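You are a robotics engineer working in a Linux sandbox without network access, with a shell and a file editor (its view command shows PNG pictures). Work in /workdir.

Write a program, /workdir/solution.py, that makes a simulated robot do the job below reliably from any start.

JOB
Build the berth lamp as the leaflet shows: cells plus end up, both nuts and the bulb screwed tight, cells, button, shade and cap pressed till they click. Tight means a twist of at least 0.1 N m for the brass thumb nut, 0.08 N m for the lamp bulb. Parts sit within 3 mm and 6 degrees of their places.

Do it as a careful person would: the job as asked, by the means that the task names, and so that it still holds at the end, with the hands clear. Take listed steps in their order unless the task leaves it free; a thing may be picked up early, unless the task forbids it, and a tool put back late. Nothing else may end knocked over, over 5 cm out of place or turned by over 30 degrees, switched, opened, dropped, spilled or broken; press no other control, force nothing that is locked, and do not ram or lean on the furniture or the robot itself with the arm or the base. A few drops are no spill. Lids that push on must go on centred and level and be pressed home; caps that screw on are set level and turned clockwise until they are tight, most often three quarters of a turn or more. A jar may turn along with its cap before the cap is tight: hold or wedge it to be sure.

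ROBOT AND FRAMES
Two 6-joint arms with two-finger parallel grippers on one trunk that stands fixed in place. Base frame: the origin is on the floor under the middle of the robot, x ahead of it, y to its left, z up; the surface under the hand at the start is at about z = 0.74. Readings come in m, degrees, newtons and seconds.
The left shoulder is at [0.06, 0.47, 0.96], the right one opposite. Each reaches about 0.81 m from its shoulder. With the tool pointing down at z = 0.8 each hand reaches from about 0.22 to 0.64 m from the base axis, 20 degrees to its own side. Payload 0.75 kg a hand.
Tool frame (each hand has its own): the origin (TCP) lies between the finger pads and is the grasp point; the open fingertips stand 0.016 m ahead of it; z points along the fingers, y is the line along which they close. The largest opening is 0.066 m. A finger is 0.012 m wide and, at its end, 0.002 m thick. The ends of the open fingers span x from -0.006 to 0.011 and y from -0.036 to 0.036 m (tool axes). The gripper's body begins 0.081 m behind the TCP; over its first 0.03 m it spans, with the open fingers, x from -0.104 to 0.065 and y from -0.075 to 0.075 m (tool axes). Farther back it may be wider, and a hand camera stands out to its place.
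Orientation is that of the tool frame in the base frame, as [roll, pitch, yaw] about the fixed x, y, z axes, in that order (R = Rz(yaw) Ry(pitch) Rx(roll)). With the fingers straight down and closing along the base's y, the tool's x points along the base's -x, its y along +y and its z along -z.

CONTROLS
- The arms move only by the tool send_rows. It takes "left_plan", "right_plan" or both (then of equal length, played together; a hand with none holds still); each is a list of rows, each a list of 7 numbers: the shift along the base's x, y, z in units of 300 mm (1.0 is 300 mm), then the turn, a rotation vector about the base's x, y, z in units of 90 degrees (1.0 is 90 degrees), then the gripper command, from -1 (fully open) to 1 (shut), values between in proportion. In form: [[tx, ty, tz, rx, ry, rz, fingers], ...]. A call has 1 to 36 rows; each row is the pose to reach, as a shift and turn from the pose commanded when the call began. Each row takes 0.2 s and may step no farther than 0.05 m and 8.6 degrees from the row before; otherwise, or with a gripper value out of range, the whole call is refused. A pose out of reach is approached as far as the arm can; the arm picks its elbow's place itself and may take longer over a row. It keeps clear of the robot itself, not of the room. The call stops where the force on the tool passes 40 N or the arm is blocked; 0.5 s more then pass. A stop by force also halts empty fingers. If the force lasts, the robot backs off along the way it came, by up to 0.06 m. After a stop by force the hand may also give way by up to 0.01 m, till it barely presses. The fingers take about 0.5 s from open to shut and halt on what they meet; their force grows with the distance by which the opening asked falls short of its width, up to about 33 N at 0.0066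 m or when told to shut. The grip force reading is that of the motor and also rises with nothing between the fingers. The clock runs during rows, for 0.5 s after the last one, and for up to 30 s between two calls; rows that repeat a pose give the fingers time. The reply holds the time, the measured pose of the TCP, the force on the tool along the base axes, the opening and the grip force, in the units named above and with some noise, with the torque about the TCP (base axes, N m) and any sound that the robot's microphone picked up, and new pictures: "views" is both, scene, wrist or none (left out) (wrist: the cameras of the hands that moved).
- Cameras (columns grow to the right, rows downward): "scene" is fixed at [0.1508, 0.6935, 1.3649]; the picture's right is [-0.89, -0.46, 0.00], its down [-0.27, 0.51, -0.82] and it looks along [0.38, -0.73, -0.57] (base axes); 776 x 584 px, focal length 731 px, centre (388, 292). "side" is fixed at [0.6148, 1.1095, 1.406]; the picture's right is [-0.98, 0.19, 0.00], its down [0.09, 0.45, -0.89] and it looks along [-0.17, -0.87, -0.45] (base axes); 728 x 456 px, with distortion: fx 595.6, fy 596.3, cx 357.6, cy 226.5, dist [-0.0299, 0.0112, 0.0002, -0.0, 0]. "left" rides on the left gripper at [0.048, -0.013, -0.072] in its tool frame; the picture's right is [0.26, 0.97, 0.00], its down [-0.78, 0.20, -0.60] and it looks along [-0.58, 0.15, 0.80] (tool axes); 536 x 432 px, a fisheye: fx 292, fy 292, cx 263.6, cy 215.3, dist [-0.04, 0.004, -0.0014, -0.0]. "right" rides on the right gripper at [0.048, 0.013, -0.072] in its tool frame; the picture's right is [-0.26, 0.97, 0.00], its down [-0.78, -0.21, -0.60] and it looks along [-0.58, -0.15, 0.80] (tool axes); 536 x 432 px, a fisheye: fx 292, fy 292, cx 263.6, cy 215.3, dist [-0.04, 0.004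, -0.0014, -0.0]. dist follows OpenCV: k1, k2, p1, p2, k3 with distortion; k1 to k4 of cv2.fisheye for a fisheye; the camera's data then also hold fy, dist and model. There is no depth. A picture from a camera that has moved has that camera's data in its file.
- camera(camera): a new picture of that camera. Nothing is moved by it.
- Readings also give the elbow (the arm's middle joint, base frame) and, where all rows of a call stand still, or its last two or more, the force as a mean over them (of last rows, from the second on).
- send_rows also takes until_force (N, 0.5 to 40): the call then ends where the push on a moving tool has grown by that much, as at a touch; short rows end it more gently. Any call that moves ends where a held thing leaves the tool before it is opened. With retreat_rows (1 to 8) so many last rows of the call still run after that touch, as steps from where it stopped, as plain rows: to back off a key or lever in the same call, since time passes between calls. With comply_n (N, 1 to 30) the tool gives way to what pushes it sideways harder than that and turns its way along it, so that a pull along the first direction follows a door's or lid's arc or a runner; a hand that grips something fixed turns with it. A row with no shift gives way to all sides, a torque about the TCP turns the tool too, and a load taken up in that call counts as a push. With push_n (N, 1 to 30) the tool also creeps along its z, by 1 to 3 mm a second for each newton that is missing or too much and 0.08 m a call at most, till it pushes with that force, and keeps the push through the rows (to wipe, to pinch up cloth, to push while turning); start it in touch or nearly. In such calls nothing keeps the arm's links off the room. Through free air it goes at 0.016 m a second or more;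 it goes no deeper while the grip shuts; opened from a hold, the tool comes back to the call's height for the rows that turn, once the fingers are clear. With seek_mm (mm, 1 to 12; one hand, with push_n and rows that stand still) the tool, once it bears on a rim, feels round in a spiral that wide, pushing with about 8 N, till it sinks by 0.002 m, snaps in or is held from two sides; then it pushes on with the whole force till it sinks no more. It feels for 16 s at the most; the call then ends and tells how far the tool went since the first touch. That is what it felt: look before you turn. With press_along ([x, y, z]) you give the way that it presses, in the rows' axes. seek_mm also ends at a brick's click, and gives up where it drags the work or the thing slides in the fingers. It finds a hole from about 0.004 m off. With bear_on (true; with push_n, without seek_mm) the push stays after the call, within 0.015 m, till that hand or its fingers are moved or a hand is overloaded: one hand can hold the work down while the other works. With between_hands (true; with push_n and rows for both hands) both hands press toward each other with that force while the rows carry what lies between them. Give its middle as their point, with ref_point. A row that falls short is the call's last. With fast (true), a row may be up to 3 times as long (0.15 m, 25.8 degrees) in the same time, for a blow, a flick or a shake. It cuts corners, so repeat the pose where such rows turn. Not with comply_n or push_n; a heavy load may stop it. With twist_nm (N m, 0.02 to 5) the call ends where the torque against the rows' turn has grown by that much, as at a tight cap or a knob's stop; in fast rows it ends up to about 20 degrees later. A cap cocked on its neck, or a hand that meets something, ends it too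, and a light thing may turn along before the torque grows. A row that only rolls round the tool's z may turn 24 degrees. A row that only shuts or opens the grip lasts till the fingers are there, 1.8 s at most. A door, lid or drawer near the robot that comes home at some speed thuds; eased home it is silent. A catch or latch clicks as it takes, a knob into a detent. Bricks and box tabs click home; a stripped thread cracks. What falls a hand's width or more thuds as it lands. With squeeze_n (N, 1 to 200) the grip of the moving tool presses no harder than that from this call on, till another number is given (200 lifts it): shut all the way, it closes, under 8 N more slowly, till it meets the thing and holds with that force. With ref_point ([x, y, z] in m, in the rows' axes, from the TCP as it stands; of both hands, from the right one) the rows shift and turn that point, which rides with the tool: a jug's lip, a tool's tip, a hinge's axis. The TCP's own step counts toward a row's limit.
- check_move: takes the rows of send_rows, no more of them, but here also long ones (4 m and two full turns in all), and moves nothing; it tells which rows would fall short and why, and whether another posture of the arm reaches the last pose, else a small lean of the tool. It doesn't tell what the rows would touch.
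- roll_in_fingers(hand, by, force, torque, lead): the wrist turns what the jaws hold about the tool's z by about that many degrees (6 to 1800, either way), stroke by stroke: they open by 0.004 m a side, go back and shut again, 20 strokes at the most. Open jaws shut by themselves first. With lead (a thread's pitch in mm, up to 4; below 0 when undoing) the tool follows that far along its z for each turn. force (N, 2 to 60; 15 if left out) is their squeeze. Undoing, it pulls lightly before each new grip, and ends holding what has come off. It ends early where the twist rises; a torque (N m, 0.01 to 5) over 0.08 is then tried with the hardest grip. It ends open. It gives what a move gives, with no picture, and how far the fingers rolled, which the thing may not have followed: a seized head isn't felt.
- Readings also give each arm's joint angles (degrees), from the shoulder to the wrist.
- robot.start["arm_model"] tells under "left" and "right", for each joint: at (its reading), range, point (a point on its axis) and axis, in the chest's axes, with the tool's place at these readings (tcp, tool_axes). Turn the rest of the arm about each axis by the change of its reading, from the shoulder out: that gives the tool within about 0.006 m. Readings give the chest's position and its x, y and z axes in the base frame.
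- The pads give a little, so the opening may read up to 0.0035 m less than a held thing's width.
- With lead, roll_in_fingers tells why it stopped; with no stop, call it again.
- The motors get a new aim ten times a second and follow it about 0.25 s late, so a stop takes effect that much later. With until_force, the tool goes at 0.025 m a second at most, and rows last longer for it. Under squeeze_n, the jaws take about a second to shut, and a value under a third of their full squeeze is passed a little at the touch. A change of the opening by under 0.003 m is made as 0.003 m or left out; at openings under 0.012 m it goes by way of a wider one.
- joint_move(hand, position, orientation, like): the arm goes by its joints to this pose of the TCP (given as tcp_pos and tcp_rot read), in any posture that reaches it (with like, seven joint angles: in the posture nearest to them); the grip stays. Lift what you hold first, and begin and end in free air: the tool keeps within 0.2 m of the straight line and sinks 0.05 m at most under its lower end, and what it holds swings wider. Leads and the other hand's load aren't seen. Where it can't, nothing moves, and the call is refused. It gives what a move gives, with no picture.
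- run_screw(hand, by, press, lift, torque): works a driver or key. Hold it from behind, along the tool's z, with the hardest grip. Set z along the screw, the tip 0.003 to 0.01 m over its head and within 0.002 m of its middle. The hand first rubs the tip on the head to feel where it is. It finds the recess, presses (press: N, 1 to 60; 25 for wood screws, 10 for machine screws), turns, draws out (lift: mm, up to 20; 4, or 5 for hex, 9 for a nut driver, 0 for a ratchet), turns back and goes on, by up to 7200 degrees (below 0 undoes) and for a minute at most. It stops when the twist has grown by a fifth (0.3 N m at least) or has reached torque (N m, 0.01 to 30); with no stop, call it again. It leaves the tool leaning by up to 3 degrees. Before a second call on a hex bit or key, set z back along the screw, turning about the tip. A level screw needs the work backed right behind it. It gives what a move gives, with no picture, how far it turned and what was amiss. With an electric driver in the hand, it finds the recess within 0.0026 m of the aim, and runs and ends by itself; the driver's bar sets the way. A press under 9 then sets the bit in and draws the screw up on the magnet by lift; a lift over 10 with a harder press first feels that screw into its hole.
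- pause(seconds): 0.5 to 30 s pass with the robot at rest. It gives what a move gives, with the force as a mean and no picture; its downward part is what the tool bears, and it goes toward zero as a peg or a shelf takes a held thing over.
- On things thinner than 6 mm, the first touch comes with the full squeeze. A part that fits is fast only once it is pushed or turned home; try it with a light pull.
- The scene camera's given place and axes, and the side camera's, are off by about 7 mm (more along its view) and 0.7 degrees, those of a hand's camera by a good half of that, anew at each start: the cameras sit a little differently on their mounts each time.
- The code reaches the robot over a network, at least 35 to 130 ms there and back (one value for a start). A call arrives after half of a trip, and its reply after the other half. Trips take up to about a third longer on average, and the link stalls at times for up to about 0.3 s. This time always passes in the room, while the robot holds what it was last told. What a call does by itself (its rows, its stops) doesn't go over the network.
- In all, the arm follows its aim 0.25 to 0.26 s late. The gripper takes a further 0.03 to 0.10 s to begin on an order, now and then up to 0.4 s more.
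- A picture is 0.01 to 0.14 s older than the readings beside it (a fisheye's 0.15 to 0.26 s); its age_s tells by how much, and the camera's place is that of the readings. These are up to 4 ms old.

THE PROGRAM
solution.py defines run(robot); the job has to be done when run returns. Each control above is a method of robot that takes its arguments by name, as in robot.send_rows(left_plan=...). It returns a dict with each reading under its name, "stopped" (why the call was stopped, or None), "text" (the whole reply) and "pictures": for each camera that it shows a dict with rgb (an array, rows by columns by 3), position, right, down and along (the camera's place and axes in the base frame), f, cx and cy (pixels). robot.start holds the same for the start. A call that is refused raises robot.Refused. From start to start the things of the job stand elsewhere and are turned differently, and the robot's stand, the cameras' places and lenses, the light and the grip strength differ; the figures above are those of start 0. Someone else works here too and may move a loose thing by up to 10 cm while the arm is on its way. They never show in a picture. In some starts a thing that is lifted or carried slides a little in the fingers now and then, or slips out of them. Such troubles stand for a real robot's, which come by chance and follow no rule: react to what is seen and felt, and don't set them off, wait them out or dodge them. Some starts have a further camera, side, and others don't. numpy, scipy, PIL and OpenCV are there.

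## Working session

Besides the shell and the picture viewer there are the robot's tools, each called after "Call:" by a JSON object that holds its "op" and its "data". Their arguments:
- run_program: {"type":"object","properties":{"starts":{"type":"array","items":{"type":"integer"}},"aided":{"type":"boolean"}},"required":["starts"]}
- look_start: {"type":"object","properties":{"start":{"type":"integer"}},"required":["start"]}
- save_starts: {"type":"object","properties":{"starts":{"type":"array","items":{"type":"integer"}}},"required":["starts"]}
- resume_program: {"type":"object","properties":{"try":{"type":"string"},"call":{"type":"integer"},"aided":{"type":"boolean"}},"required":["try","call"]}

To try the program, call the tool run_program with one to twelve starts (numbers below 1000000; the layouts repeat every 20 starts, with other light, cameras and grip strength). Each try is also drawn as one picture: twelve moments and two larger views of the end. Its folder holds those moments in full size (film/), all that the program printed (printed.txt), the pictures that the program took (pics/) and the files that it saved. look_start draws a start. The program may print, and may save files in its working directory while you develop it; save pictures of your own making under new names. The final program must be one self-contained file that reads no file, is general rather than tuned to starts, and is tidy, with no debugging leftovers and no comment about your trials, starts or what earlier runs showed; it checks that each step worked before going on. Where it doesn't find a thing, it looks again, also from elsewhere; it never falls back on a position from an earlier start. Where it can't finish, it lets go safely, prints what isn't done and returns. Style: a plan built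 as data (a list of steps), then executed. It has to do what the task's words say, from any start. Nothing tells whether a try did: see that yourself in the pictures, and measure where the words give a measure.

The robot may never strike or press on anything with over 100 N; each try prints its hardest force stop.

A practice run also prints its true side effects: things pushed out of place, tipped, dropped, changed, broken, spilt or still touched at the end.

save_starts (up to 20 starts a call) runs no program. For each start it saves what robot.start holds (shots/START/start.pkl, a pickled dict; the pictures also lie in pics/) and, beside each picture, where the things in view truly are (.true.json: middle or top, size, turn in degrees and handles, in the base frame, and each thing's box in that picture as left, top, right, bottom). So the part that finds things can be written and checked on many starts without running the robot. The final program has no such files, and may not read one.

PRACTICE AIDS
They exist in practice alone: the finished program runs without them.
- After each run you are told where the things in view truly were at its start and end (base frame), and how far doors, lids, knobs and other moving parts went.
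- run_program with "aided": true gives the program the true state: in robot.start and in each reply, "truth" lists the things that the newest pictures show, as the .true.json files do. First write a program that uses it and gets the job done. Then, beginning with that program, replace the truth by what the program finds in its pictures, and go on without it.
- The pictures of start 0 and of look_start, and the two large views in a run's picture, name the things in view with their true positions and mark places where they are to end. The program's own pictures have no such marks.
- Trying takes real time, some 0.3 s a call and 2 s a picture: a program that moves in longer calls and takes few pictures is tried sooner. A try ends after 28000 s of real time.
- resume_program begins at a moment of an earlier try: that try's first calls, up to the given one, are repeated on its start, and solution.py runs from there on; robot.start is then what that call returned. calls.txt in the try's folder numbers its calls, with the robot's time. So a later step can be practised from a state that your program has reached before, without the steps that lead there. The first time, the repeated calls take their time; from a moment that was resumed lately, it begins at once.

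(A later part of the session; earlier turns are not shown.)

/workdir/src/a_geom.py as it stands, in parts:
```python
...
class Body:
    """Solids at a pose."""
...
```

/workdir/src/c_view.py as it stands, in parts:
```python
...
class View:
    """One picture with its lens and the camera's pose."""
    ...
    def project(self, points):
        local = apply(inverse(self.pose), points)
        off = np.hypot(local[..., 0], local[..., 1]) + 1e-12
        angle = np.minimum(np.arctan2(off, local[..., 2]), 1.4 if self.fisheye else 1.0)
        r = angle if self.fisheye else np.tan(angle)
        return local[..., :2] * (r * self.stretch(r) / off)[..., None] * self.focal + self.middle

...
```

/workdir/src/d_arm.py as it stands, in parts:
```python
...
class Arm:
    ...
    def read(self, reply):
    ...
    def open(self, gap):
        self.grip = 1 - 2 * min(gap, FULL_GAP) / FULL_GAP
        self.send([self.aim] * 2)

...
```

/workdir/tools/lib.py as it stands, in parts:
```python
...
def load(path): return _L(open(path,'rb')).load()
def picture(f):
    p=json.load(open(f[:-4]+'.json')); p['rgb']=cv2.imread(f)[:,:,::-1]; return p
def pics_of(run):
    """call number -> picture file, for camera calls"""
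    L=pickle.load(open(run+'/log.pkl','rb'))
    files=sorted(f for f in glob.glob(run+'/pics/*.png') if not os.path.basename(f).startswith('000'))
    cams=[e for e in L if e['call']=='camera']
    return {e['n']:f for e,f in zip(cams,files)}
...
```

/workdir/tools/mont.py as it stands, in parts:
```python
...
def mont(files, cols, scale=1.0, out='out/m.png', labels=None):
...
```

```bash
cd /workdir; cat src/z_dev.py tools/build.sh tools/lib.py tools/fits.py tools/fake.py exp/e7.py exp/e5.py
```

```text
# ---------------------------------------------------------------- dev harness
import pickle, time, os, traceback
np.set_printoptions(precision=2, suppress=True, linewidth=200)
U = np.repeat([MM, DEG], 3)


class Recorder:
    def __init__(s, robot):
        s.robot, s.start, s.Refused, s.n, s.log, s.t = robot, robot.start, robot.Refused, 0, [], robot.start['time_s']
        s.truth = robot.start.get('truth')

    def __getattr__(s, name):
        def call(**a):
            s.n += 1
            r = getattr(s.robot, name)(**a)
            s.t = r.get('time_s', s.t); s.truth = r.get('truth') or s.truth
            s.log.append({**{k: v for k, v in r.items() if k not in ('pictures', 'truth')}, 'call': name, 'args': a, 'n': s.n})
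            return r
        return call

    def __reduce__(s):
        return (int, (0,))


DETAIL = open('detail.txt', 'w')
def note(*a):
    print('[%d %.0fs]' % (REC.n, REC.t), *a, file=DETAIL, flush=True)
def say(*a):
    note(*a); print('[%d %.0fs]' % (REC.n, REC.t), *a)
def extras(r):
    return {k: v for k, v in r.items() if not k.startswith(('left_', 'right_', 'chest', 'left joints', 'right joints', 'truth', 'text', 'pictures', 'time_s', 'arm_model')) and v is not None}
def show(arm, tag):
    say(tag, arm.side, 'tcp', arm.tool[:3, 3] / MM, 'F', np.array(arm.reply[arm.side + '_contact_force']), 'gap %.1f' % (arm.gap / MM), extras(arm.reply))

FITS = []
_finely = Fit.finely
def finely(s, *a, **k):
    _finely(s, *a, **k)
    v = s.views[-1]
    FITS.append(dict(n=REC.n, pose=v.pose, grey=v.grey, share=s.share, hits=s.hits, edges=s.edges,
                     bodies=[(b.solids, b.pose) for b in s.bodies], others=[(b.solids, b.pose) for b in s.others],
                     riders=[(b.solids, b.pose) for b in v.riders]))
    return s
Fit.finely = finely


def plain(x):
    if isinstance(x, Solid):
        return {'class': type(x).__name__, **{k: plain(v) for k, v in vars(x).items()}}
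    if isinstance(x, dict):
        return {k: plain(v) for k, v in x.items()}
    if isinstance(x, (list, tuple)):
        return type(x)(plain(v) for v in x)
    return x


import io
class Saver(pickle.Pickler):
    def persistent_id(s, o):
        if isinstance(o, Recorder): return 'REC'
        if isinstance(o, type) and globals().get(o.__name__) is o: return o.__name__
        return SHARED.get(id(o))
class Loader(pickle.Unpickler):
    def persistent_load(s, name): return REC if name == 'REC' else globals()[name]
SHARED = {id(v): k for k, v in list(globals().items()) if k.isupper() and (isinstance(v, list) and v and isinstance(v[0], Solid) or type(v).__name__ == 'Kind')}
def dump(o, name):
    with open(name, 'wb') as f: Saver(f).dump(o)
def checkpoint(bench, tag):
    dump(bench, 'state_%d.pkl' % REC.n); note('CHECKPOINT', tag)
def resume(path):
    bench = Loader(open(path, 'rb')).load(); REC.n = int(path.split('_')[-1][:-4]); return bench
def true_things():
    T = {}
    for t in REC.truth or []: T[t['name'], tuple(t.get('centre', ()))] = t
    return [t for t in T.values() if 'yaw' in t]

MOVES = []
_learn = Friction.learn
def learn(s, aim, q, directions):
    MOVES.append((REC.n, id(s), aim, q, directions, s.state.copy(), aim - s.aim(q, directions))); _learn(s, aim, q, directions)
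Friction.learn = learn

LOOKS = {}
_picture = Bench.picture
def picture(s, arm):
    f = io.BytesIO(); Saver(f).dump(s); LOOKS[REC.n + 1] = (f.getvalue(), arm.side, true_things())
    v = _picture(s, arm); v.n = REC.n; return v
Bench.picture = picture

_register = Bench.register
def register(s, view, *a):
    before = view.arm.tool; f = _register(s, view, *a)
    note('   look', view.arm.side, 'share %.2f' % f.share, f.hits, f.edges, 'corr', difference(view.arm.tool, before) / U, *(['foot', s.foot.place / MM, '%.1f' % (azimuth(s.foot.pose[:3, 0]) / DEG)] if s.foot else []))
    return f
Bench.register = register


_run = globals().get('experiment') or globals().get('run')
def run(robot):
    global REC
    REC = Recorder(robot); t0 = time.process_time()
    try:
        (globals().get('experiment') or _run)(REC)
    except Exception:
        print(traceback.format_exc()[-900:]); note(traceback.format_exc())
    finally:
        pickle.dump(REC.log, open('log.pkl', 'wb')); dump(FITS, 'fits.pkl'); dump(MOVES, 'moves.pkl'); dump(LOOKS, 'looks.pkl'); note('cpu', time.process_time() - t0)
#!/bin/bash
# build.sh            -> final program ; build.sh dev [exp.py] -> with the dev harness
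cd /workdir
F="src/a_geom.py src/b_models.py src/palette.py src/c_view.py src/d_arm.py src/e_bench.py $(ls src/[f-y]_*.py 2>/dev/null)"
if [ "$1" = dev ]; then cat $F src/z_dev.py $2 > solution.py; else cat $F > solution.py; fi
python -c "import ast;ast.parse(open('solution.py').read())"
import sys, os, pickle, json, glob
sys.path.insert(0,'/workdir/tools')
import numpy as np, cv2
from mont import mont
from dev import dots, bgr, start, truth
_F=['a_geom','b_models','palette','c_view','d_arm','e_bench']+[os.path.basename(f)[:-3] for f in sorted(glob.glob('/workdir/src/[f-y]_*.py'))]
exec(''.join(open('/workdir/src/%s.py'%f).read() for f in _F))
np.set_printoptions(precision=2,suppress=True,linewidth=200)
U=np.repeat([MM,DEG],3)
class _L(pickle.Unpickler):
    def persistent_load(s, name): return None if name == 'REC' else globals()[name]
def load(path): return _L(open(path,'rb')).load()
def picture(f):
    p=json.load(open(f[:-4]+'.json')); p['rgb']=cv2.imread(f)[:,:,::-1]; return p
def pics_of(run):
    """call number -> picture file, for camera calls"""
    L=pickle.load(open(run+'/log.pkl','rb'))
    files=sorted(f for f in glob.glob(run+'/pics/*.png') if not os.path.basename(f).startswith('000'))
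    cams=[e for e in L if e['call']=='camera']
    return {e['n']:f for e,f in zip(cams,files)}
def overlay(view,bodies,others=(),z=1.5,gain=1.25):
    im=cv2.resize(np.clip(view.rgb[:,:,::-1]*gain,0,255).astype(np.uint8),None,fx=z,fy=z,interpolation=cv2.INTER_CUBIC)
    o=Outline(view,bodies,others,5.0)
    if len(o.owner):
        px=view.project(o.points()); off,tr=o.search(px,2); good=(tr>.25)&(abs(off)<1)
        dots(im,px[good],(0,255,0),z,0.9); dots(im,px[~good],(0,0,255),z,0.9)
    return im
class Replay:
    def __init__(s,run):
        s.L={e['n']:e for e in pickle.load(open(run+'/log.pkl','rb'))}; s.P=pics_of(run); s.n=0
        s.start=start(int(run.split('start')[-1])%20) if os.path.exists('/workdir/shots/%s/start.pkl'%run.split('start')[-1]) else None
    def camera(s,camera): return {'pictures':{camera:picture(s.P[s.n])}}
# fits.py run cols zoom n1 n2 ... [box=x,y,w,h] : overlays of the last fit made after these calls
exec(open('/workdir/tools/lib.py').read())
run=sys.argv[1]; F=load(run+'/fits.pkl'); P=pics_of(run); ims=[];lab=[]
z=float(sys.argv[3]); box=[a for a in sys.argv[4:] if a.startswith('box=')]
for n in [a for a in sys.argv[4:] if not a.startswith('box=')]:
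    raw=n.endswith('r'); n=int(n.rstrip('r'))
    fs=[f for f in F if f['n']==n]; v=View(picture(P[n]),fs[-1]['grey'] if fs else None)
    if raw or not fs: im=cv2.resize(np.clip(v.rgb[:,:,::-1]*1.25,0,255).astype(np.uint8),None,fx=z,fy=z,interpolation=cv2.INTER_CUBIC); f={'share':0}
    else:
        f=fs[-1]; v.pose=f['pose']; v.riders=[Body(*b) for b in f['riders']]
        im=overlay(v,[Body(*b) for b in f['bodies']],[Body(*b) for b in f['others']],z)
    if box: x,y,w,h=[int(int(a)*z) for a in box[0][4:].split(',')]; im=im[y:y+h,x:x+w]
    ims.append(im); lab.append('%d share %.2f'%(n,f['share']))
mont(ims,int(sys.argv[2]),1.0,'out/m.png',lab)
"""Offline stand-in for the robot: for catching crashes and planner failures only."""
exec(open('/workdir/tools/lib.py').read())
import runpy, time
RGB={GREY:(135,139,135),MAT:(86,110,84),WOOD:(170,130,75),BLUE:(60,100,175),GREEN:(45,125,70),WHITE:(215,210,195),CREAM:(215,205,170),BRASS:(135,108,48),DARK:(22,22,20),STEEL:(118,114,102),ANY:(28,28,26)}
LUT=np.array([RGB[k] for k in range(11)],float)
NAMES = {'green cell': CELL, 'brass thumb nut': NUT, 'lamp bulb': BULB, 'dimmer button': BUTTON, 'shade cap': CAP, 'lamp shade': SHADE, 'contact plate': PLATE, 'lamp foot': FOOT}
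class Refused(Exception): pass
class Fake:
    Refused=Refused
    def __init__(s,n,trouble=0):
        s.rng=np.random.default_rng(n); s.start=dict(start(n%20)); s.t=0; s.n=0; s.trouble=trouble
        T=truth(n%20 if n%20!=15 else 0); s.start['truth']=T
        c=[t for t in T if t['name']=='lamp foot'][0]['centre']; o=np.array([c[0]+.02+(.05 if n%20==15 else 0),c[1],.752])
        s.board=Body(BOARD.solids,pose(o)); s.table=Body(TABLE,pose([.7,0,TABLE_Z])); s.parts=[]
        for t in T:
            k=NAMES.get(t['name'])
            if not k: continue
            x,y,z=t['centre']; x+=(.05 if n%20==15 else 0)
            if k is FOOT: P=pose(o-.005*EX)
            elif k is PLATE: P=pose([x,y,.752],about(2,12*DEG))
            else:
                R=about(2,s.rng.uniform(0,6.28))@about(1,round(t['tilt']/90)*np.pi/2)
                P=k.resting(R,x,y,.755 if k is CELL and t['tilt']<10 else s.floor([x,y]))
            s.parts.append(Part(k,P))
        s.arms={}
        for side in('left','right'):
            A=Arm(s,side); A.cmd=A.chain.forward(A.friction.aim(A.q)); A.true=copy.deepcopy(A.calibration); A.part=None; A.want=-1
            A.true.state=s.rng.multivariate_normal(np.zeros(30),A.true.covariance*.6); A.true.state[24:]=0; s.arms[side]=A
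        s.foot=[p for p in s.parts if p.kind is FOOT][0]; s.sounds=[]
    def floor(s,p): return BOARD_Z if (np.abs(np.array(p[:2])-s.board.pose[:2,3])<BOARD_SIZE/2).all() else TABLE_Z
    def reply(s,**k):
        r={'time_s':s.t,'stopped':None,'text':' '.join(s.sounds),'pictures':{},'truth':s.start['truth'],**k}
        if s.sounds: r['sound']=' '.join(s.sounds)
        s.sounds=[]
        for side,A in s.arms.items():
            T=A.chain.forward(A.q)
            r.update({side+'_tcp_pos':T[:3,3].round(4).tolist(),side+'_tcp_rot':Rotation.from_matrix(T[:3,:3]).as_euler('xyz',degrees=True).round(1).tolist(),side+'_joint angles':np.insert(A.q/DEG,2,0).round(1).tolist(),side+'_finger_gap':round(A.gap,4),side+'_contact_force':[0,0,0],side+'_torque':[0,0,0],side+'_grip_force':0})
        return r
    def step(s,A,grip):
        aim=A.chain.backward(A.cmd); lead=np.array([.2,1.3,.6,.15,.3,.25])*DEG
        rest=aim+Friction.SAG*gravity_load(aim); q=np.clip(A.q,rest-lead,rest+lead)
        A.q=q+(q!=A.q)*s.rng.normal(size=6)*Friction.SCATTER*.6
        if 'contact' in HOOKS: HOOKS['contact'](s,A)
        T=A.true.tool(A.q); want=(1-grip)/2*FULL_GAP
        if A.part is not None and want>A.gap+.002:
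            p=A.part; A.part=None
            if 'release' in HOOKS: HOOKS['release'](s,A,p)
        if A.part is None and want<A.gap:
            for p in s.parts:
                pts=apply(inverse(T)@p.pose,skin(p.solids,3*MM)); pts=pts[(abs(pts[:,0]-.003)<.008)&(pts[:,2]>-.01)&(pts[:,2]<.0163)&(abs(pts[:,1])<A.gap/2+.001)]
                if len(pts)>2 and np.ptp(pts[:,1])>want:
                    A.part=p; A.gap=np.ptp(pts[:,1]); A.hold=inverse(T)@p.pose
                    if p.seat is None: A.hold[1,3]-=(pts[:,1].max()+pts[:,1].min())/2
                    break
        if A.part is None: A.gap=want
        elif A.part.seat is None: A.part.pose=T@A.hold
        s.t+=.2
    def send_rows(s,left_plan=None,right_plan=None,views=None,**k):
        for side,plan in(('left',left_plan),('right',right_plan)):
            if plan is None: continue
            A=s.arms[side]; T0=A.cmd; assert 1<=len(plan)<=36
            for row in plan:
                T=nudged(T0,np.array(row[:6])*np.repeat([.3,90*DEG],3)); d=difference(T,A.cmd); assert norm(d[:3])<.0501 and norm(d[3:])<(24 if norm(d[:3])<1e-4 else 8.61)*DEG and abs(row[6])<=1,(d/U,row)
                A.cmd=T; s.step(A,row[6]); A.want=row[6]
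        s.t+=.5; return s.reply()
    def joint_move(s,hand,position,orientation,like=None):
        A=s.arms[hand]; A.cmd=pose(position,Rotation.from_euler('xyz',orientation,degrees=True).as_matrix()); s.step(A,A.want); return s.reply()
    def pause(s,seconds): s.t+=seconds; return s.reply()
    def roll_in_fingers(s,**k): return HOOKS['roll'](s,**k)
    def camera(s,camera):
        A=s.arms[camera]; pic=dict(s.start['pictures'][camera]); v=View(pic); T=A.true.tool(A.q); v.pose=T@A.true.mount()
        px=np.mgrid[:432,:536][::-1].reshape(2,-1).T
        _,c,up,_,_=cast([s.table,s.board,*s.parts,Body(fingers(A.gap),T)],v.eye,v.rays(px))
        im=(LUT[c]*(0.8+0.2*np.clip(up,0,1))[:,None]).reshape(432,536,3)
        pic['rgb']=np.clip(cv2.GaussianBlur(im,(0,0),.7)+s.rng.normal(size=im.shape)*1.5,0,255).astype(np.uint8)
        s.n+=1; cv2.imwrite('last.png',pic['rgb'][:,:,::-1]); return {'pictures':{camera:pic}}
HOOKS={}
if os.path.exists('/workdir/tools/fake_hooks.py'): exec(open('/workdir/tools/fake_hooks.py').read())
if __name__=='__main__':
    n=int(sys.argv[1]); d='/workdir/out/fake%d'%n; os.makedirs(d,exist_ok=True); os.chdir(d); t=time.time()
    f=Fake(n,*map(float,sys.argv[2:])); runpy.run_path('/workdir/solution.py')['run'](f); print('fake time %.0f, pictures %d, real %.0f'%(f.t,f.n,time.time()-t))

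NAMES = {'green cell': CELL, 'brass thumb nut': NUT, 'lamp bulb': BULB, 'dimmer button': BUTTON, 'shade cap': CAP, 'lamp shade': SHADE, 'contact plate': PLATE, 'lamp foot': FOOT}
def experiment(robot):
    b = Mover(robot); T = true_things(); L, R = b.arms
    for arm, s in ((L, 1), (R, -1)):
        b.travel(arm, hand_pose([0.30, s * 0.30, 1.0])); b.find_mount(arm)
    views = []
    for arm, s in ((L, 1), (R, -1)):
        for p, yaw, lean, toward in (([0.40, 0.10, 1.0], 0, 0, 0), ([0.42, 0.30, 0.96], 0, 0, 0), ([0.42, 0.12, 0.95], -90, 10, -45), ([0.40, 0.22, 0.95], 100, 0, 0), ([0.55, 0.25, 0.95], -20, 15, 0)):
            b.travel(arm, hand_pose(np.array(p) * [1, s, 1], s * yaw * DEG, lean * DEG, s * toward * DEG))
            v = b.picture(arm)
            if not b.board:
                c = [t for t in T if t['name'] == 'lamp foot'][0]['centre']; o = np.array([c[0] + 0.02, c[1], 0.752])
                b.board = Part(BOARD, pose(o)); b.parts = [Part(FOOT, pose(o - 0.005 * EX)), Part(PLATE, pose(o + [.04, .16, 0], turn(12 * DEG * EZ)))]
                b.parts += [Part(SHADE, pose([*t['centre'][:2], 0.752])) for t in T if t['name'] == 'lamp shade']
            b.register(v); T = T + true_things()
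        seen = []
        for t in T[::-1]:
            c = np.array(t.get('centre'))
            if t['name'] not in NAMES or t['name'] == 'lamp foot' or (c[1] - o[1]) * s < 0.0 and t['name'] != 'green cell' or t['name'] == 'green cell' and s < 0 or any(norm(c - x) < 0.012 for x in seen): continue
            seen.append(c)
            if t['name'] == 'lamp shade': c = c + 0.05 * EZ
            for k, axis in enumerate((EX, EY) if t['name'] in ('brass thumb nut', 'dimmer button') else (EX,)):
                try: b.travel(arm, b.viewpoint(arm, c, axis, 0.06))
                except Failed as e: say(t['name'], e); continue
                b.look(arm); note('CLOSE', t['name'], t['centre'], t['tilt'])
        b.travel(arm, hand_pose([0.30, s * 0.30, 1.0]))
        say(arm.side, 'mount', arm.calibration.state[18:24] / U, 'offsets', arm.calibration.state[:6] / DEG, 'lead', arm.friction.state[:, 1] / DEG)
    checkpoint(b, 'end')

def experiment(robot):
    b = Bench(robot); T = from_truth(b)
    o = b.board.pose[:3, 3]
    b.parts.append(Body(PLATE, pose(o + [.04, .16, 0], turn(12 * DEG * EZ))))
    b.parts += [Body(SHADE, pose([*t['centre'][:2], 0.752])) for t in T if t['name'] == 'lamp shade']
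    arm, other = b.arms['left'], b.arms['right']
    other.go(hand_pose([0.33, -0.33, 0.98]))
    def look(tag, **k):
        before = arm.tool; f = b.look(arm, **k)
        note(tag, 'share %.2f' % f.share, f.hits, 'corr', difference(arm.tool, before) / U, 'foot', b.foot.pose[:3, 3] / MM, '%.2f' % (azimuth(b.foot.pose[:3, 0]) / DEG))
    look('start')
    F = b.foot.pose[:3, 3]
    for p, yaw, lean in ((F + [-0.10, 0.10, 0.16], -30, 10), (F + [-0.05, 0.03, 0.14], 10, 35), (F + [-0.04, 0, 0.09], 0, 42)):
        arm.go(hand_pose(p, yaw * DEG, lean * DEG, 0)); look('near')
    arm.open(0.032)
    G = hand_pose([0, 0, 0], 0, 42 * DEG, 0); G[:3, 3] = np.array([-0.001, 0, 0.0195]) - G[:3, :3] @ [8.8 * MM, 0, 16.3 * MM]
    for back in (0.03, 0.012):
        arm.go(shifted(b.foot.pose @ G, back * EZ)); look('above')
        e = arm.settle(shifted(b.foot.pose @ G, back * EZ), tolerance=(1, 1, 2, 1, 1, 1)); note('settle', e, difference(arm.tool, shifted(b.foot.pose @ G, back * EZ)) / U)
    arm.go(b.foot.pose @ G, 0.005); note('at', difference(arm.tool, b.foot.pose @ G) / U)
    arm.settle(b.foot.pose @ G, tolerance=(1.5, 1.5, 1, 1, 1, 1.5), tries=3); note('at', difference(arm.tool, b.foot.pose @ G) / U)
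    look('at'); arm.shut(); show(arm, 'shut'); look('shut'); checkpoint(b, 'shut')
    start = arm.tool; arm.held, arm.in_hand = b.foot, inverse(arm.tool) @ b.foot.pose
    for k in range(1, 7):
        arm.follow([arm.posture(shifted(start, 0.008 * k * EZ))], free=False); show(arm, 'lift %d' % k)
    look('lifted'); robot.camera(camera='side'); say([(t['centre'], t['tilt']) for t in REC.truth if t['name'] == 'lamp foot'])
    arm.go(shifted(arm.tool, 0.025 * EZ)); show(arm, 'up')
    yaw = -70 * DEG if o[1] > 0 else 0
    goal = pose([0.33, -0.03 if o[1] > 0 else -0.06, 0.74], turn(yaw * EZ))
    arm.go(shifted(goal, 0.045 * EZ) @ inverse(arm.in_hand), 0.015); show(arm, 'over'); look('over'); robot.camera(camera='side')
    arm.go(shifted(goal, -0.008 * EZ) @ inverse(arm.in_hand), 0.006, free=False); show(arm, 'down')
    b.foot.pose = arm.tool @ arm.in_hand; b.foot.pose = pose([*b.foot.pose[:2, 3], 0.74], turn(azimuth(b.foot.pose[:3, 0]) * EZ))
    arm.open(0.03); arm.held = None; arm.lose_aim(); show(arm, 'open')
    arm.go(shifted(arm.tool, 0.07 * EZ), 0.015); look('left it', watched={b.foot: sliding(4, 4)}); checkpoint(b, 'moved')
    F = b.foot.pose[:3, 3]
    for yaw in (-150, -100, -50, 0):
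        arm.go(hand_pose(F + [0, 0.02, 0.13], yaw * DEG)); look('roll')
    say('mount', arm.calibration.state[18:24] / U, 'offsets', arm.calibration.state[:6] / DEG)
    rng = np.random.default_rng(0); errs = []
    for k in range(10):
        goal = hand_pose(F + [0, 0.02, 0.125] + rng.normal(size=3) * 0.008, -30 * DEG); arm.go(goal); e = []
        for i in range(6):
            d = difference(arm.tool @ pose([0, 0, 0.03]), goal @ pose([0, 0, 0.03])) / U; e.append(np.hypot(*d[:2])); note('   ', d)
            if arm.settle(goal, (0, 0, 0.03), (0.35, 0.35, 2, .7, .7, 1), 0) < 1: break
            arm.settle(goal, (0, 0, 0.03), (0.35, 0.35, 2, .7, .7, 1), 1)
        errs.append(np.round(e, 1).tolist())
    say(errs, arm.friction.lead / DEG)
    arm.go(hand_pose([0.33, 0.25, 0.98]))
```

```bash
cd /workdir; cat runs/010_start8/detail.txt | cut -c1-190; cat tools/mont.py tools/dev.py; grep CLOSE runs/010_start{2,11,23,24,25}/detail.txt | cut -c1-130
```

```text
[14 19s]    look left share 0.52 [269.  85.] [517 161] corr [-0.82 -3.98 -0.07  1.03 -2.08 -2.33] foot [548.87 -20.33 752.  ] 0.1
[16 22s]    look left share 0.67 [280.   7.] [407  24] corr [ 1.9   0.09  1.09 -0.12  0.06  0.11] foot [548.91 -20.3  752.  ] 0.1
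[18 28s]    look left share 0.51 [248. 191.] [493 361] corr [-0.19 -0.86  0.2   0.04 -0.14  0.1 ] foot [548.72 -20.14 751.99] 0.1
[20 35s]    look left share 0.69 [140.   0.] [202   0] corr [-0.14  0.02 -0.08 -0.01  0.05 -0.02] foot [548.72 -20.14 751.99] 0.1
[22 40s]    look left share 0.61 [57. 78.] [ 94 127] corr [-0.16  0.47 -0.11  0.07 -0.02  0.01] foot [548.7  -20.23 752.  ] 0.0
[24 43s]    look left share 0.48 [174. 136.] [346 298] corr [ 0.36  0.63 -0.46 -0.01 -0.14 -0.01] foot [548.58 -20.31 752.01] -0.1
[24 43s] CLOSE brass thumb nut [0.563, 0.244, 0.761] 90
[26 46s]    look left share 0.31 [63. 30.] [211  90] corr [-0.03 -0.38 -0.23  0.    0.06 -0.02] foot [548.53 -20.4  752.02] -0.1
[26 46s] CLOSE brass thumb nut [0.563, 0.244, 0.761] 90
[28 49s]    look left share 0.48 [255. 140.] [516 300] corr [ 0.09  0.67 -0.01  0.04 -0.02  0.16] foot [548.51 -20.43 752.02] -0.1
[28 49s] CLOSE brass thumb nut [0.411, 0.282, 0.752] 180
[30 53s]    look left share 0.63 [228.  51.] [326 118] corr [ 0.31  0.08 -0.22  0.02  0.11  0.03] foot [548.54 -20.44 752.03] -0.2
[30 53s] CLOSE brass thumb nut [0.411, 0.282, 0.752] 180
[32 57s]    look left share 0.60 [227.   8.] [373  18] corr [-0.12 -0.16 -0.11 -0.04  0.01  0.04] foot [548.56 -20.41 752.02] -0.2
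[32 57s] CLOSE green cell [0.383, 0.008, 0.747] 90
[34 59s]    look left share 0.52 [321. 147.] [510 382] corr [-0.05  0.14 -0.02  0.02  0.02  0.02] foot [548.63 -20.38 752.03] -0.3
[34 59s] CLOSE green cell [0.405, 0.114, 0.753] 75
[36 62s]    look left share 0.45 [178. 141.] [422 287] corr [-0.03  0.34  0.09 -0.03  0.    0.01] foot [548.54 -20.31 752.01] -0.2
[36 62s] CLOSE green cell [0.492, 0.303, 0.747] 90
[38 66s]    look left share 0.40 [ 79. 221.] [210 541] corr [-0.09  0.18 -0.4   0.03  0.06  0.  ] foot [548.44 -20.33 752.01] -0.2
[38 66s] CLOSE contact plate [0.593, 0.14, 0.76] 0
[39 72s] left mount [-0.11 -0.23  0.07 -0.13 -0.04 -0.1 ] offsets [ 0.44  0.25 -0.27 -1.77 -0.63 -1.86] lead [0.13 1.29 0.46 0.11 0.26 0.16]
[41 76s]    look right share 0.50 [281. 103.] [514 257] corr [ 0.36 -4.26 -1.97 -1.27  0.19  1.65] foot [548.5  -20.3  752.01] -0.1
[43 80s]    look right share 0.54 [169.  35.] [309  69] corr [ 2.26  1.6   0.99  0.17  0.39 -0.22] foot [548.53 -20.31 752.01] -0.2
[45 85s]    look right share 0.53 [259. 224.] [490 430] corr [-0.19  0.35  0.15  0.01  0.03 -0.06] foot [548.6  -20.29 752.01] -0.2
[47 92s]    look right share 0.43 [74.  0.] [173   0] corr [-0.56 -0.23  0.43 -0.13  0.1  -0.09] foot [548.6  -20.29 752.01] -0.2
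[49 97s]    look right share 0.47 [ 34. 143.] [ 70 306] corr [ 0.1  -0.16 -0.37 -0.01 -0.01 -0.01] foot [548.57 -20.19 752.02] -0.2
[51 100s]    look right share 0.46 [311. 165.] [566 458] corr [ 0.13 -0.69  0.24  0.07 -0.   -0.14] foot [548.5  -20.14 752.  ] -0.1
[51 100s] CLOSE shade cap [0.433, -0.194, 0.762] 0
[53 105s]    look right share 0.50 [164. 238.] [349 450] corr [-0.48 -0.29  0.   -0.03  0.05  0.01] foot [548.53 -20.05 752.  ] -0.1
[53 105s] CLOSE lamp shade [0.604, -0.192, 0.815] 0
[55 108s]    look right share 0.38 [97. 88.] [319 171] corr [-0.31 -0.14  0.3   0.1   0.03  0.01] foot [548.51 -20.06 751.97] -0.0
[55 108s] CLOSE dimmer button [0.504, -0.354, 0.748] 0
[57 111s]    look right share 0.38 [92.  0.] [242   0] corr [-0.09  0.19  0.06  0.   -0.03  0.03] foot [548.51 -20.06 751.97] -0.0
[57 111s] CLOSE dimmer button [0.504, -0.354, 0.748] 0
[59 115s]    look right share 0.50 [330. 103.] [538 322] corr [-0.18  0.09  0.07  0.06  0.04  0.04] foot [548.45 -20.   751.98] -0.0
[59 115s] CLOSE lamp bulb [0.4, -0.14, 0.752] 90
[60 120s] right mount [ 0.1   0.02  0.37  0.03 -0.25 -0.01] offsets [-0.04  0.18  0.04 -0.13  1.24 -1.4 ] lead [0.1  1.08 0.28 0.12 0.19 0.17]
[60 120s] CHECKPOINT end
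[60 120s] cpu 2.924110903
import sys, numpy as np, cv2
def mont(files, cols, scale=1.0, out='out/m.png', labels=None):
    ims=[]
    for i,f in enumerate(files):
        im=cv2.imread(f) if isinstance(f,str) else f
        if im is None: continue
        im=cv2.resize(im,None,fx=scale,fy=scale,interpolation=cv2.INTER_AREA if scale<1 else cv2.INTER_CUBIC)
        t=labels[i] if labels else (f[-40:] if isinstance(f,str) else str(i))
        cv2.putText(im,t,(3,14),0,0.45,(0,255,255),1)
        ims.append(im)
    h=max(i.shape[0] for i in ims); w=max(i.shape[1] for i in ims)
    rows=(len(ims)+cols-1)//cols
    M=np.zeros((rows*h,cols*w,3),np.uint8)
    for k,i in enumerate(ims):
        M[k//cols*h:k//cols*h+i.shape[0],k%cols*w:k%cols*w+i.shape[1]]=i
    cv2.imwrite(out,M)
if __name__=='__main__':
    mont(sys.argv[4:],int(sys.argv[2]),float(sys.argv[3]),sys.argv[1])
import sys, pickle, json, os
sys.path.insert(0,'/workdir/tools')
import numpy as np, cv2
from mont import mont
np.set_printoptions(precision=3,suppress=True,linewidth=200)
def load_log(run):
    L=pickle.load(open(run+'/log.pkl','rb'))
    for e in L:
        for p in e['pictures'].values(): p['rgb']=cv2.imdecode(p['rgb'],1)[:,:,::-1]
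    return L
def bgr(v): return np.ascontiguousarray(v.rgb[:,:,::-1]).astype(np.uint8)
def dots(im,uv,col,z=1,r=1):
    for u in uv:
        if np.isfinite(u).all() and abs(u).max()<5000: cv2.circle(im,(int(((u[0]+.5)*z-.5)*16),int(((u[1]+.5)*z-.5)*16)),int(r*16),col,-1,cv2.LINE_AA,4)
def start(s): return pickle.load(open(f'/workdir/shots/{s}/start.pkl','rb'))
def truth(s):
    T={}
    for c in ['scene','left','right','side']:
        f=f'/workdir/shots/{s}/pics/000_{c}.true.json'
        if os.path.exists(f):
            for t in json.load(open(f))['things']:
                if 'yaw' in t: T[(t['name'],tuple(t['centre']))]=t
    return list(T.values())
runs/010_start2/detail.txt:[24 42s] CLOSE brass thumb nut [0.571, 0.314, 0.761] 90
runs/010_start2/detail.txt:[26 45s] CLOSE brass thumb nut [0.571, 0.314, 0.761] 90
runs/010_start2/detail.txt:[28 48s] CLOSE brass thumb nut [0.474, 0.296, 0.761] 90
runs/010_start2/detail.txt:[30 52s] CLOSE brass thumb nut [0.474, 0.296, 0.761] 90
runs/010_start2/detail.txt:[32 55s] CLOSE green cell [0.396, 0.139, 0.747] 90
runs/010_start2/detail.txt:[34 56s] CLOSE green cell [0.41, 0.185, 0.747] 90
runs/010_start2/detail.txt:[36 60s] CLOSE green cell [0.48, 0.397, 0.747] 90
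runs/010_start2/detail.txt:[38 63s] CLOSE contact plate [0.593, 0.19, 0.76] 0
runs/010_start2/detail.txt:[51 97s] CLOSE shade cap [0.434, -0.113, 0.762] 0
runs/010_start2/detail.txt:[53 102s] CLOSE lamp shade [0.598, -0.12, 0.815] 0
runs/010_start2/detail.txt:[55 107s] CLOSE dimmer button [0.39, -0.205, 0.748] 180
runs/010_start2/detail.txt:[57 111s] CLOSE dimmer button [0.39, -0.205, 0.748] 180
runs/010_start2/detail.txt:[59 114s] CLOSE lamp bulb [0.545, -0.315, 0.752] 90
runs/010_start11/detail.txt:[24 46s] CLOSE brass thumb nut [0.695, 0.302, 0.752] 180
runs/010_start11/detail.txt:[26 48s] CLOSE brass thumb nut [0.695, 0.302, 0.752] 180
runs/010_start11/detail.txt:[28 52s] CLOSE brass thumb nut [0.41, 0.285, 0.749] 90
runs/010_start11/detail.txt:[30 56s] CLOSE brass thumb nut [0.41, 0.285, 0.749] 90
runs/010_start11/detail.txt:[32 59s] CLOSE green cell [0.367, 0.135, 0.747] 90
runs/010_start11/detail.txt:[34 62s] CLOSE green cell [0.473, 0.19, 0.78] 0
runs/010_start11/detail.txt:[36 64s] CLOSE green cell [0.47, 0.323, 0.759] 90
runs/010_start11/detail.txt:[38 67s] CLOSE contact plate [0.593, 0.19, 0.76] 0
runs/010_start11/detail.txt:[51 102s] CLOSE shade cap [0.443, -0.311, 0.75] 0
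runs/010_start11/detail.txt:[53 108s] CLOSE lamp shade [0.566, -0.119, 0.815] 0
runs/010_start11/detail.txt:[55 114s] CLOSE dimmer button [0.406, -0.255, 0.75] 90
runs/010_start11/detail.txt:[57 118s] CLOSE dimmer button [0.406, -0.255, 0.75] 90
runs/010_start11/detail.txt:[59 122s] CLOSE lamp bulb [0.547, -0.234, 0.765] 90
runs/010_start23/detail.txt:[24 45s] CLOSE brass thumb nut [0.617, 0.255, 0.761] 90
runs/010_start23/detail.txt:[26 49s] CLOSE brass thumb nut [0.617, 0.255, 0.761] 90
runs/010_start23/detail.txt:[28 52s] CLOSE brass thumb nut [0.439, 0.267, 0.761] 90
runs/010_start23/detail.txt:[30 56s] CLOSE brass thumb nut [0.439, 0.267, 0.761] 90
runs/010_start23/detail.txt:[32 60s] CLOSE green cell [0.4, 0.017, 0.747] 90
runs/010_start23/detail.txt:[34 63s] CLOSE green cell [0.473, 0.14, 0.78] 0
runs/010_start23/detail.txt:[36 65s] CLOSE green cell [0.489, 0.31, 0.747] 90
runs/010_start23/detail.txt:[38 68s] CLOSE contact plate [0.593, 0.14, 0.76] 0
runs/010_start23/detail.txt:[51 104s] CLOSE shade cap [0.465, -0.332, 0.759] 21
runs/010_start23/detail.txt:[53 109s] CLOSE lamp shade [0.635, -0.186, 0.815] 0
runs/010_start23/detail.txt:[55 112s] CLOSE dimmer button [0.52, -0.374, 0.748] 0
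runs/010_start23/detail.txt:[57 115s] CLOSE dimmer button [0.52, -0.374, 0.748] 0
runs/010_start23/detail.txt:[59 118s] CLOSE lamp bulb [0.573, -0.3, 0.765] 90
runs/010_start24/detail.txt:[24 43s] CLOSE brass thumb nut [0.589, 0.377, 0.749] 90
runs/010_start24/detail.txt:[26 46s] CLOSE brass thumb nut [0.589, 0.377, 0.749] 90
runs/010_start24/detail.txt:[28 49s] CLOSE brass thumb nut [0.525, 0.346, 0.752] 0
runs/010_start24/detail.txt:[30 52s] CLOSE brass thumb nut [0.525, 0.346, 0.752] 0
runs/010_start24/detail.txt:[32 56s] CLOSE green cell [0.511, 0.125, 0.759] 90
runs/010_start24/detail.txt:[34 58s] CLOSE green cell [0.5, 0.18, 0.759] 90
runs/010_start24/detail.txt:[36 61s] CLOSE green cell [0.462, 0.257, 0.759] 90
runs/010_start24/detail.txt:[38 64s] CLOSE contact plate [0.593, 0.19, 0.76] 0
runs/010_start24/detail.txt:[51 99s] CLOSE shade cap [0.396, -0.091, 0.75] 0
runs/010_start24/detail.txt:[53 104s] CLOSE lamp shade [0.599, -0.161, 0.815] 0
runs/010_start24/detail.txt:[55 109s] CLOSE dimmer button [0.433, -0.288, 0.748] 0
runs/010_start24/detail.txt:[57 113s] CLOSE dimmer button [0.433, -0.288, 0.748] 0
runs/010_start24/detail.txt:[59 117s] CLOSE lamp bulb [0.404, -0.206, 0.752] 90
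runs/010_start25/detail.txt:[24 44s] CLOSE brass thumb nut [0.66, 0.328, 0.761] 89
runs/010_start25/detail.txt:[26 47s] CLOSE brass thumb nut [0.66, 0.328, 0.761] 89
runs/010_start25/detail.txt:[28 51s] CLOSE brass thumb nut [0.456, 0.345, 0.752] 0
runs/010_start25/detail.txt:[30 55s] CLOSE brass thumb nut [0.456, 0.345, 0.752] 0
runs/010_start25/detail.txt:[32 58s] CLOSE green cell [0.382, 0.077, 0.747] 90
runs/010_start25/detail.txt:[34 61s] CLOSE green cell [0.473, 0.19, 0.78] 0
runs/010_start25/detail.txt:[36 63s] CLOSE green cell [0.503, 0.271, 0.759] 90
runs/010_start25/detail.txt:[38 66s] CLOSE contact plate [0.593, 0.19, 0.76] 0
runs/010_start25/detail.txt:[51 100s] CLOSE shade cap [0.457, -0.24, 0.762] 0
runs/010_start25/detail.txt:[53 105s] CLOSE lamp shade [0.58, -0.149, 0.815] 0
runs/010_start25/detail.txt:[55 110s] CLOSE dimmer button [0.391, -0.08, 0.748] 180
runs/010_start25/detail.txt:[57 113s] CLOSE dimmer button [0.391, -0.08, 0.748] 180
runs/010_start25/detail.txt:[60 124s] CLOSE lamp bulb [0.618, -0.347, 0.753] 90
```

```bash
cd /workdir; cat > tools/closeups.py <<'E'
exec(open('/workdir/tools/lib.py').read())
import re
def closeups(name):
    out=[]
    for run in sorted(glob.glob('/workdir/runs/010_*')):
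        LK=load(run+'/looks.pkl'); F=load(run+'/fits.pkl'); P=pics_of(run)
        for l in open(run+'/detail.txt'):
            m=re.match(r'\[(\d+) .*CLOSE (.*) (\[.*\]) (\d+)',l)
            if m and name in m[2]:
                n=int(m[1]); f=[f for f in F if f['n']==n][-1]; v=View(picture(P[n]),f['grey']); v.pose=f['pose']; v.riders=[Body(*b) for b in f['riders']]
                out.append((run,n,v,np.array(eval(m[3])),int(m[4]),f))
    return out
def crop(v,c,h=50,z=3,gain=1.3):
    p=np.rint(v.project(c)).astype(int); im=np.pad(v.rgb,((h,h),(h,h),(0,0)))[p[1]:p[1]+2*h,p[0]:p[0]+2*h]
    return cv2.resize(np.clip(im[:,:,::-1]*gain,0,255).astype(np.uint8),None,fx=z,fy=z,interpolation=cv2.INTER_CUBIC)
if __name__=='__main__':
    C=closeups(sys.argv[1]); h=int(sys.argv[2]); z=float(sys.argv[3]); g=float(sys.argv[5]) if len(sys.argv)>5 else 1.3
    mont([crop(v,c,h,z,g) for _,n,v,c,t,f in C],int(sys.argv[4]),1,'out/m.png',['%s %d t%d'%(r.split('start')[-1],n,t) for r,n,v,c,t,f in C])
E
python tools/closeups.py nut 45 3 6
```

```text
(no output)
```

View /workdir/out/m.png

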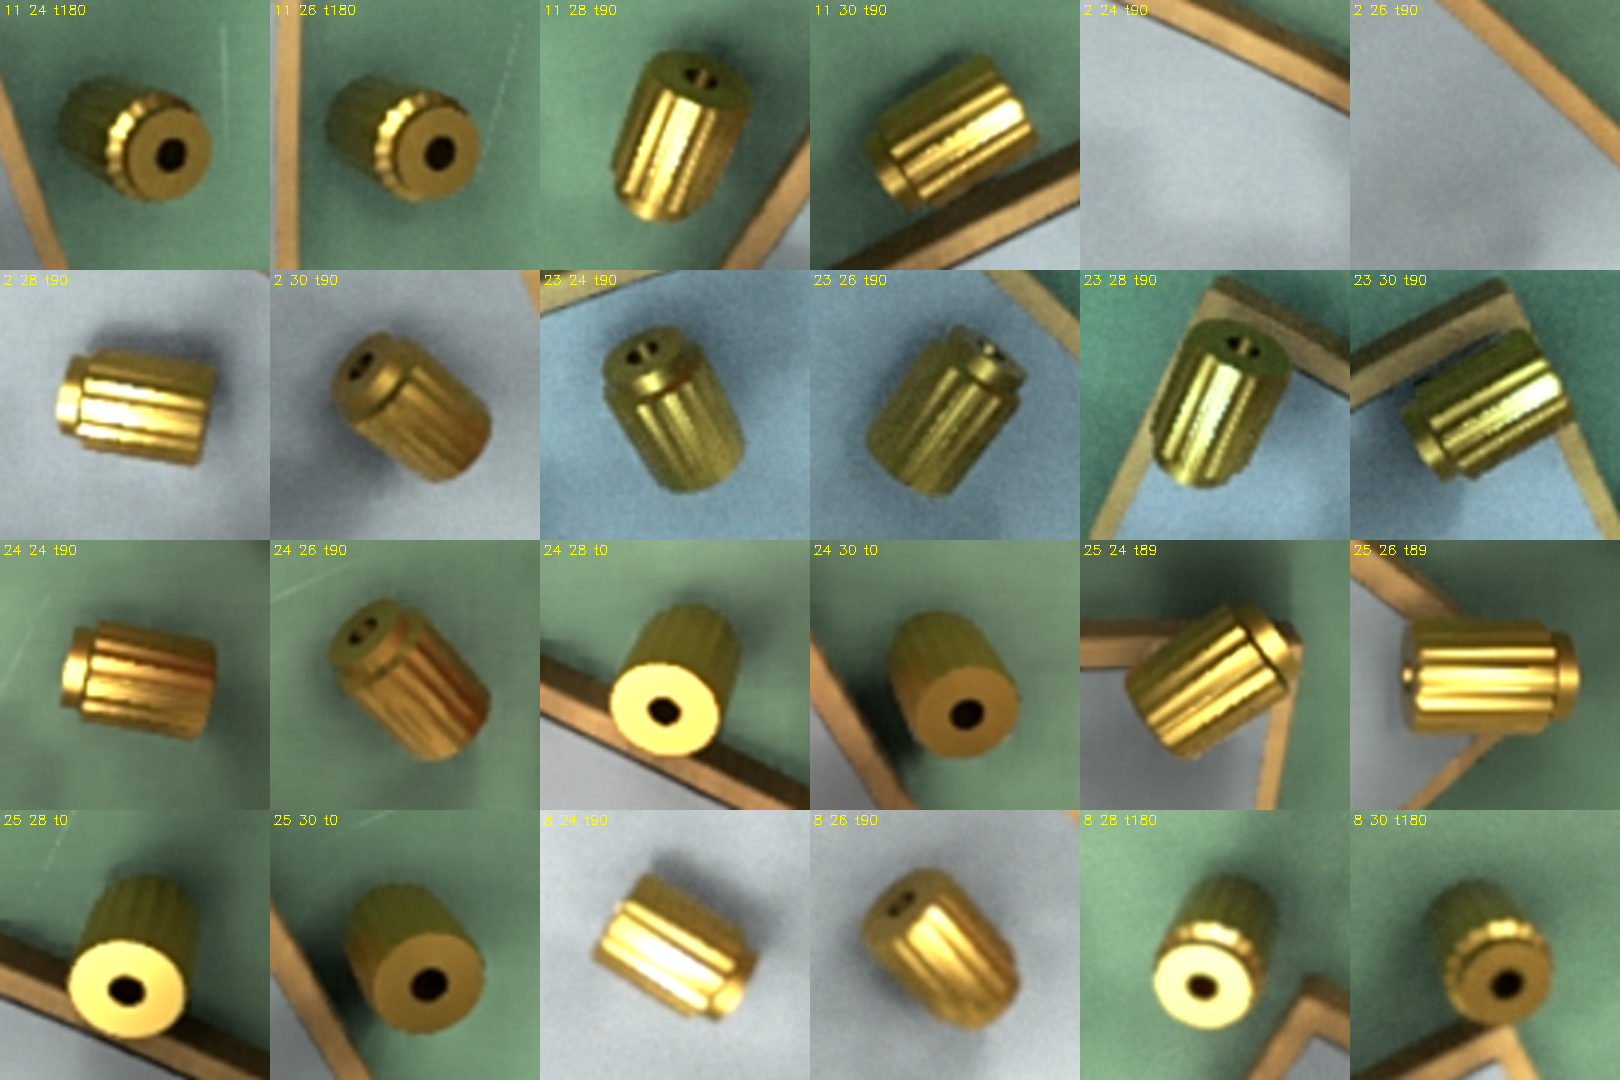

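```bash
cd /workdir; python tools/closeups.py button 40 3 6 2.6; cp out/m.png out/m1.png; python tools/closeups.py cap 80 1.5 6 1.3; cp out/m.png out/m2.png;  python tools/closeups.py bulb 80 1.5 6 1.1; python -c "
import cv2,numpy as np
cv2.imwrite('out/m.png',np.vstack([cv2.imread('out/'+f) for f in ('m1.png','m2.png','m.png')]))"
```

```text
(no output)
```

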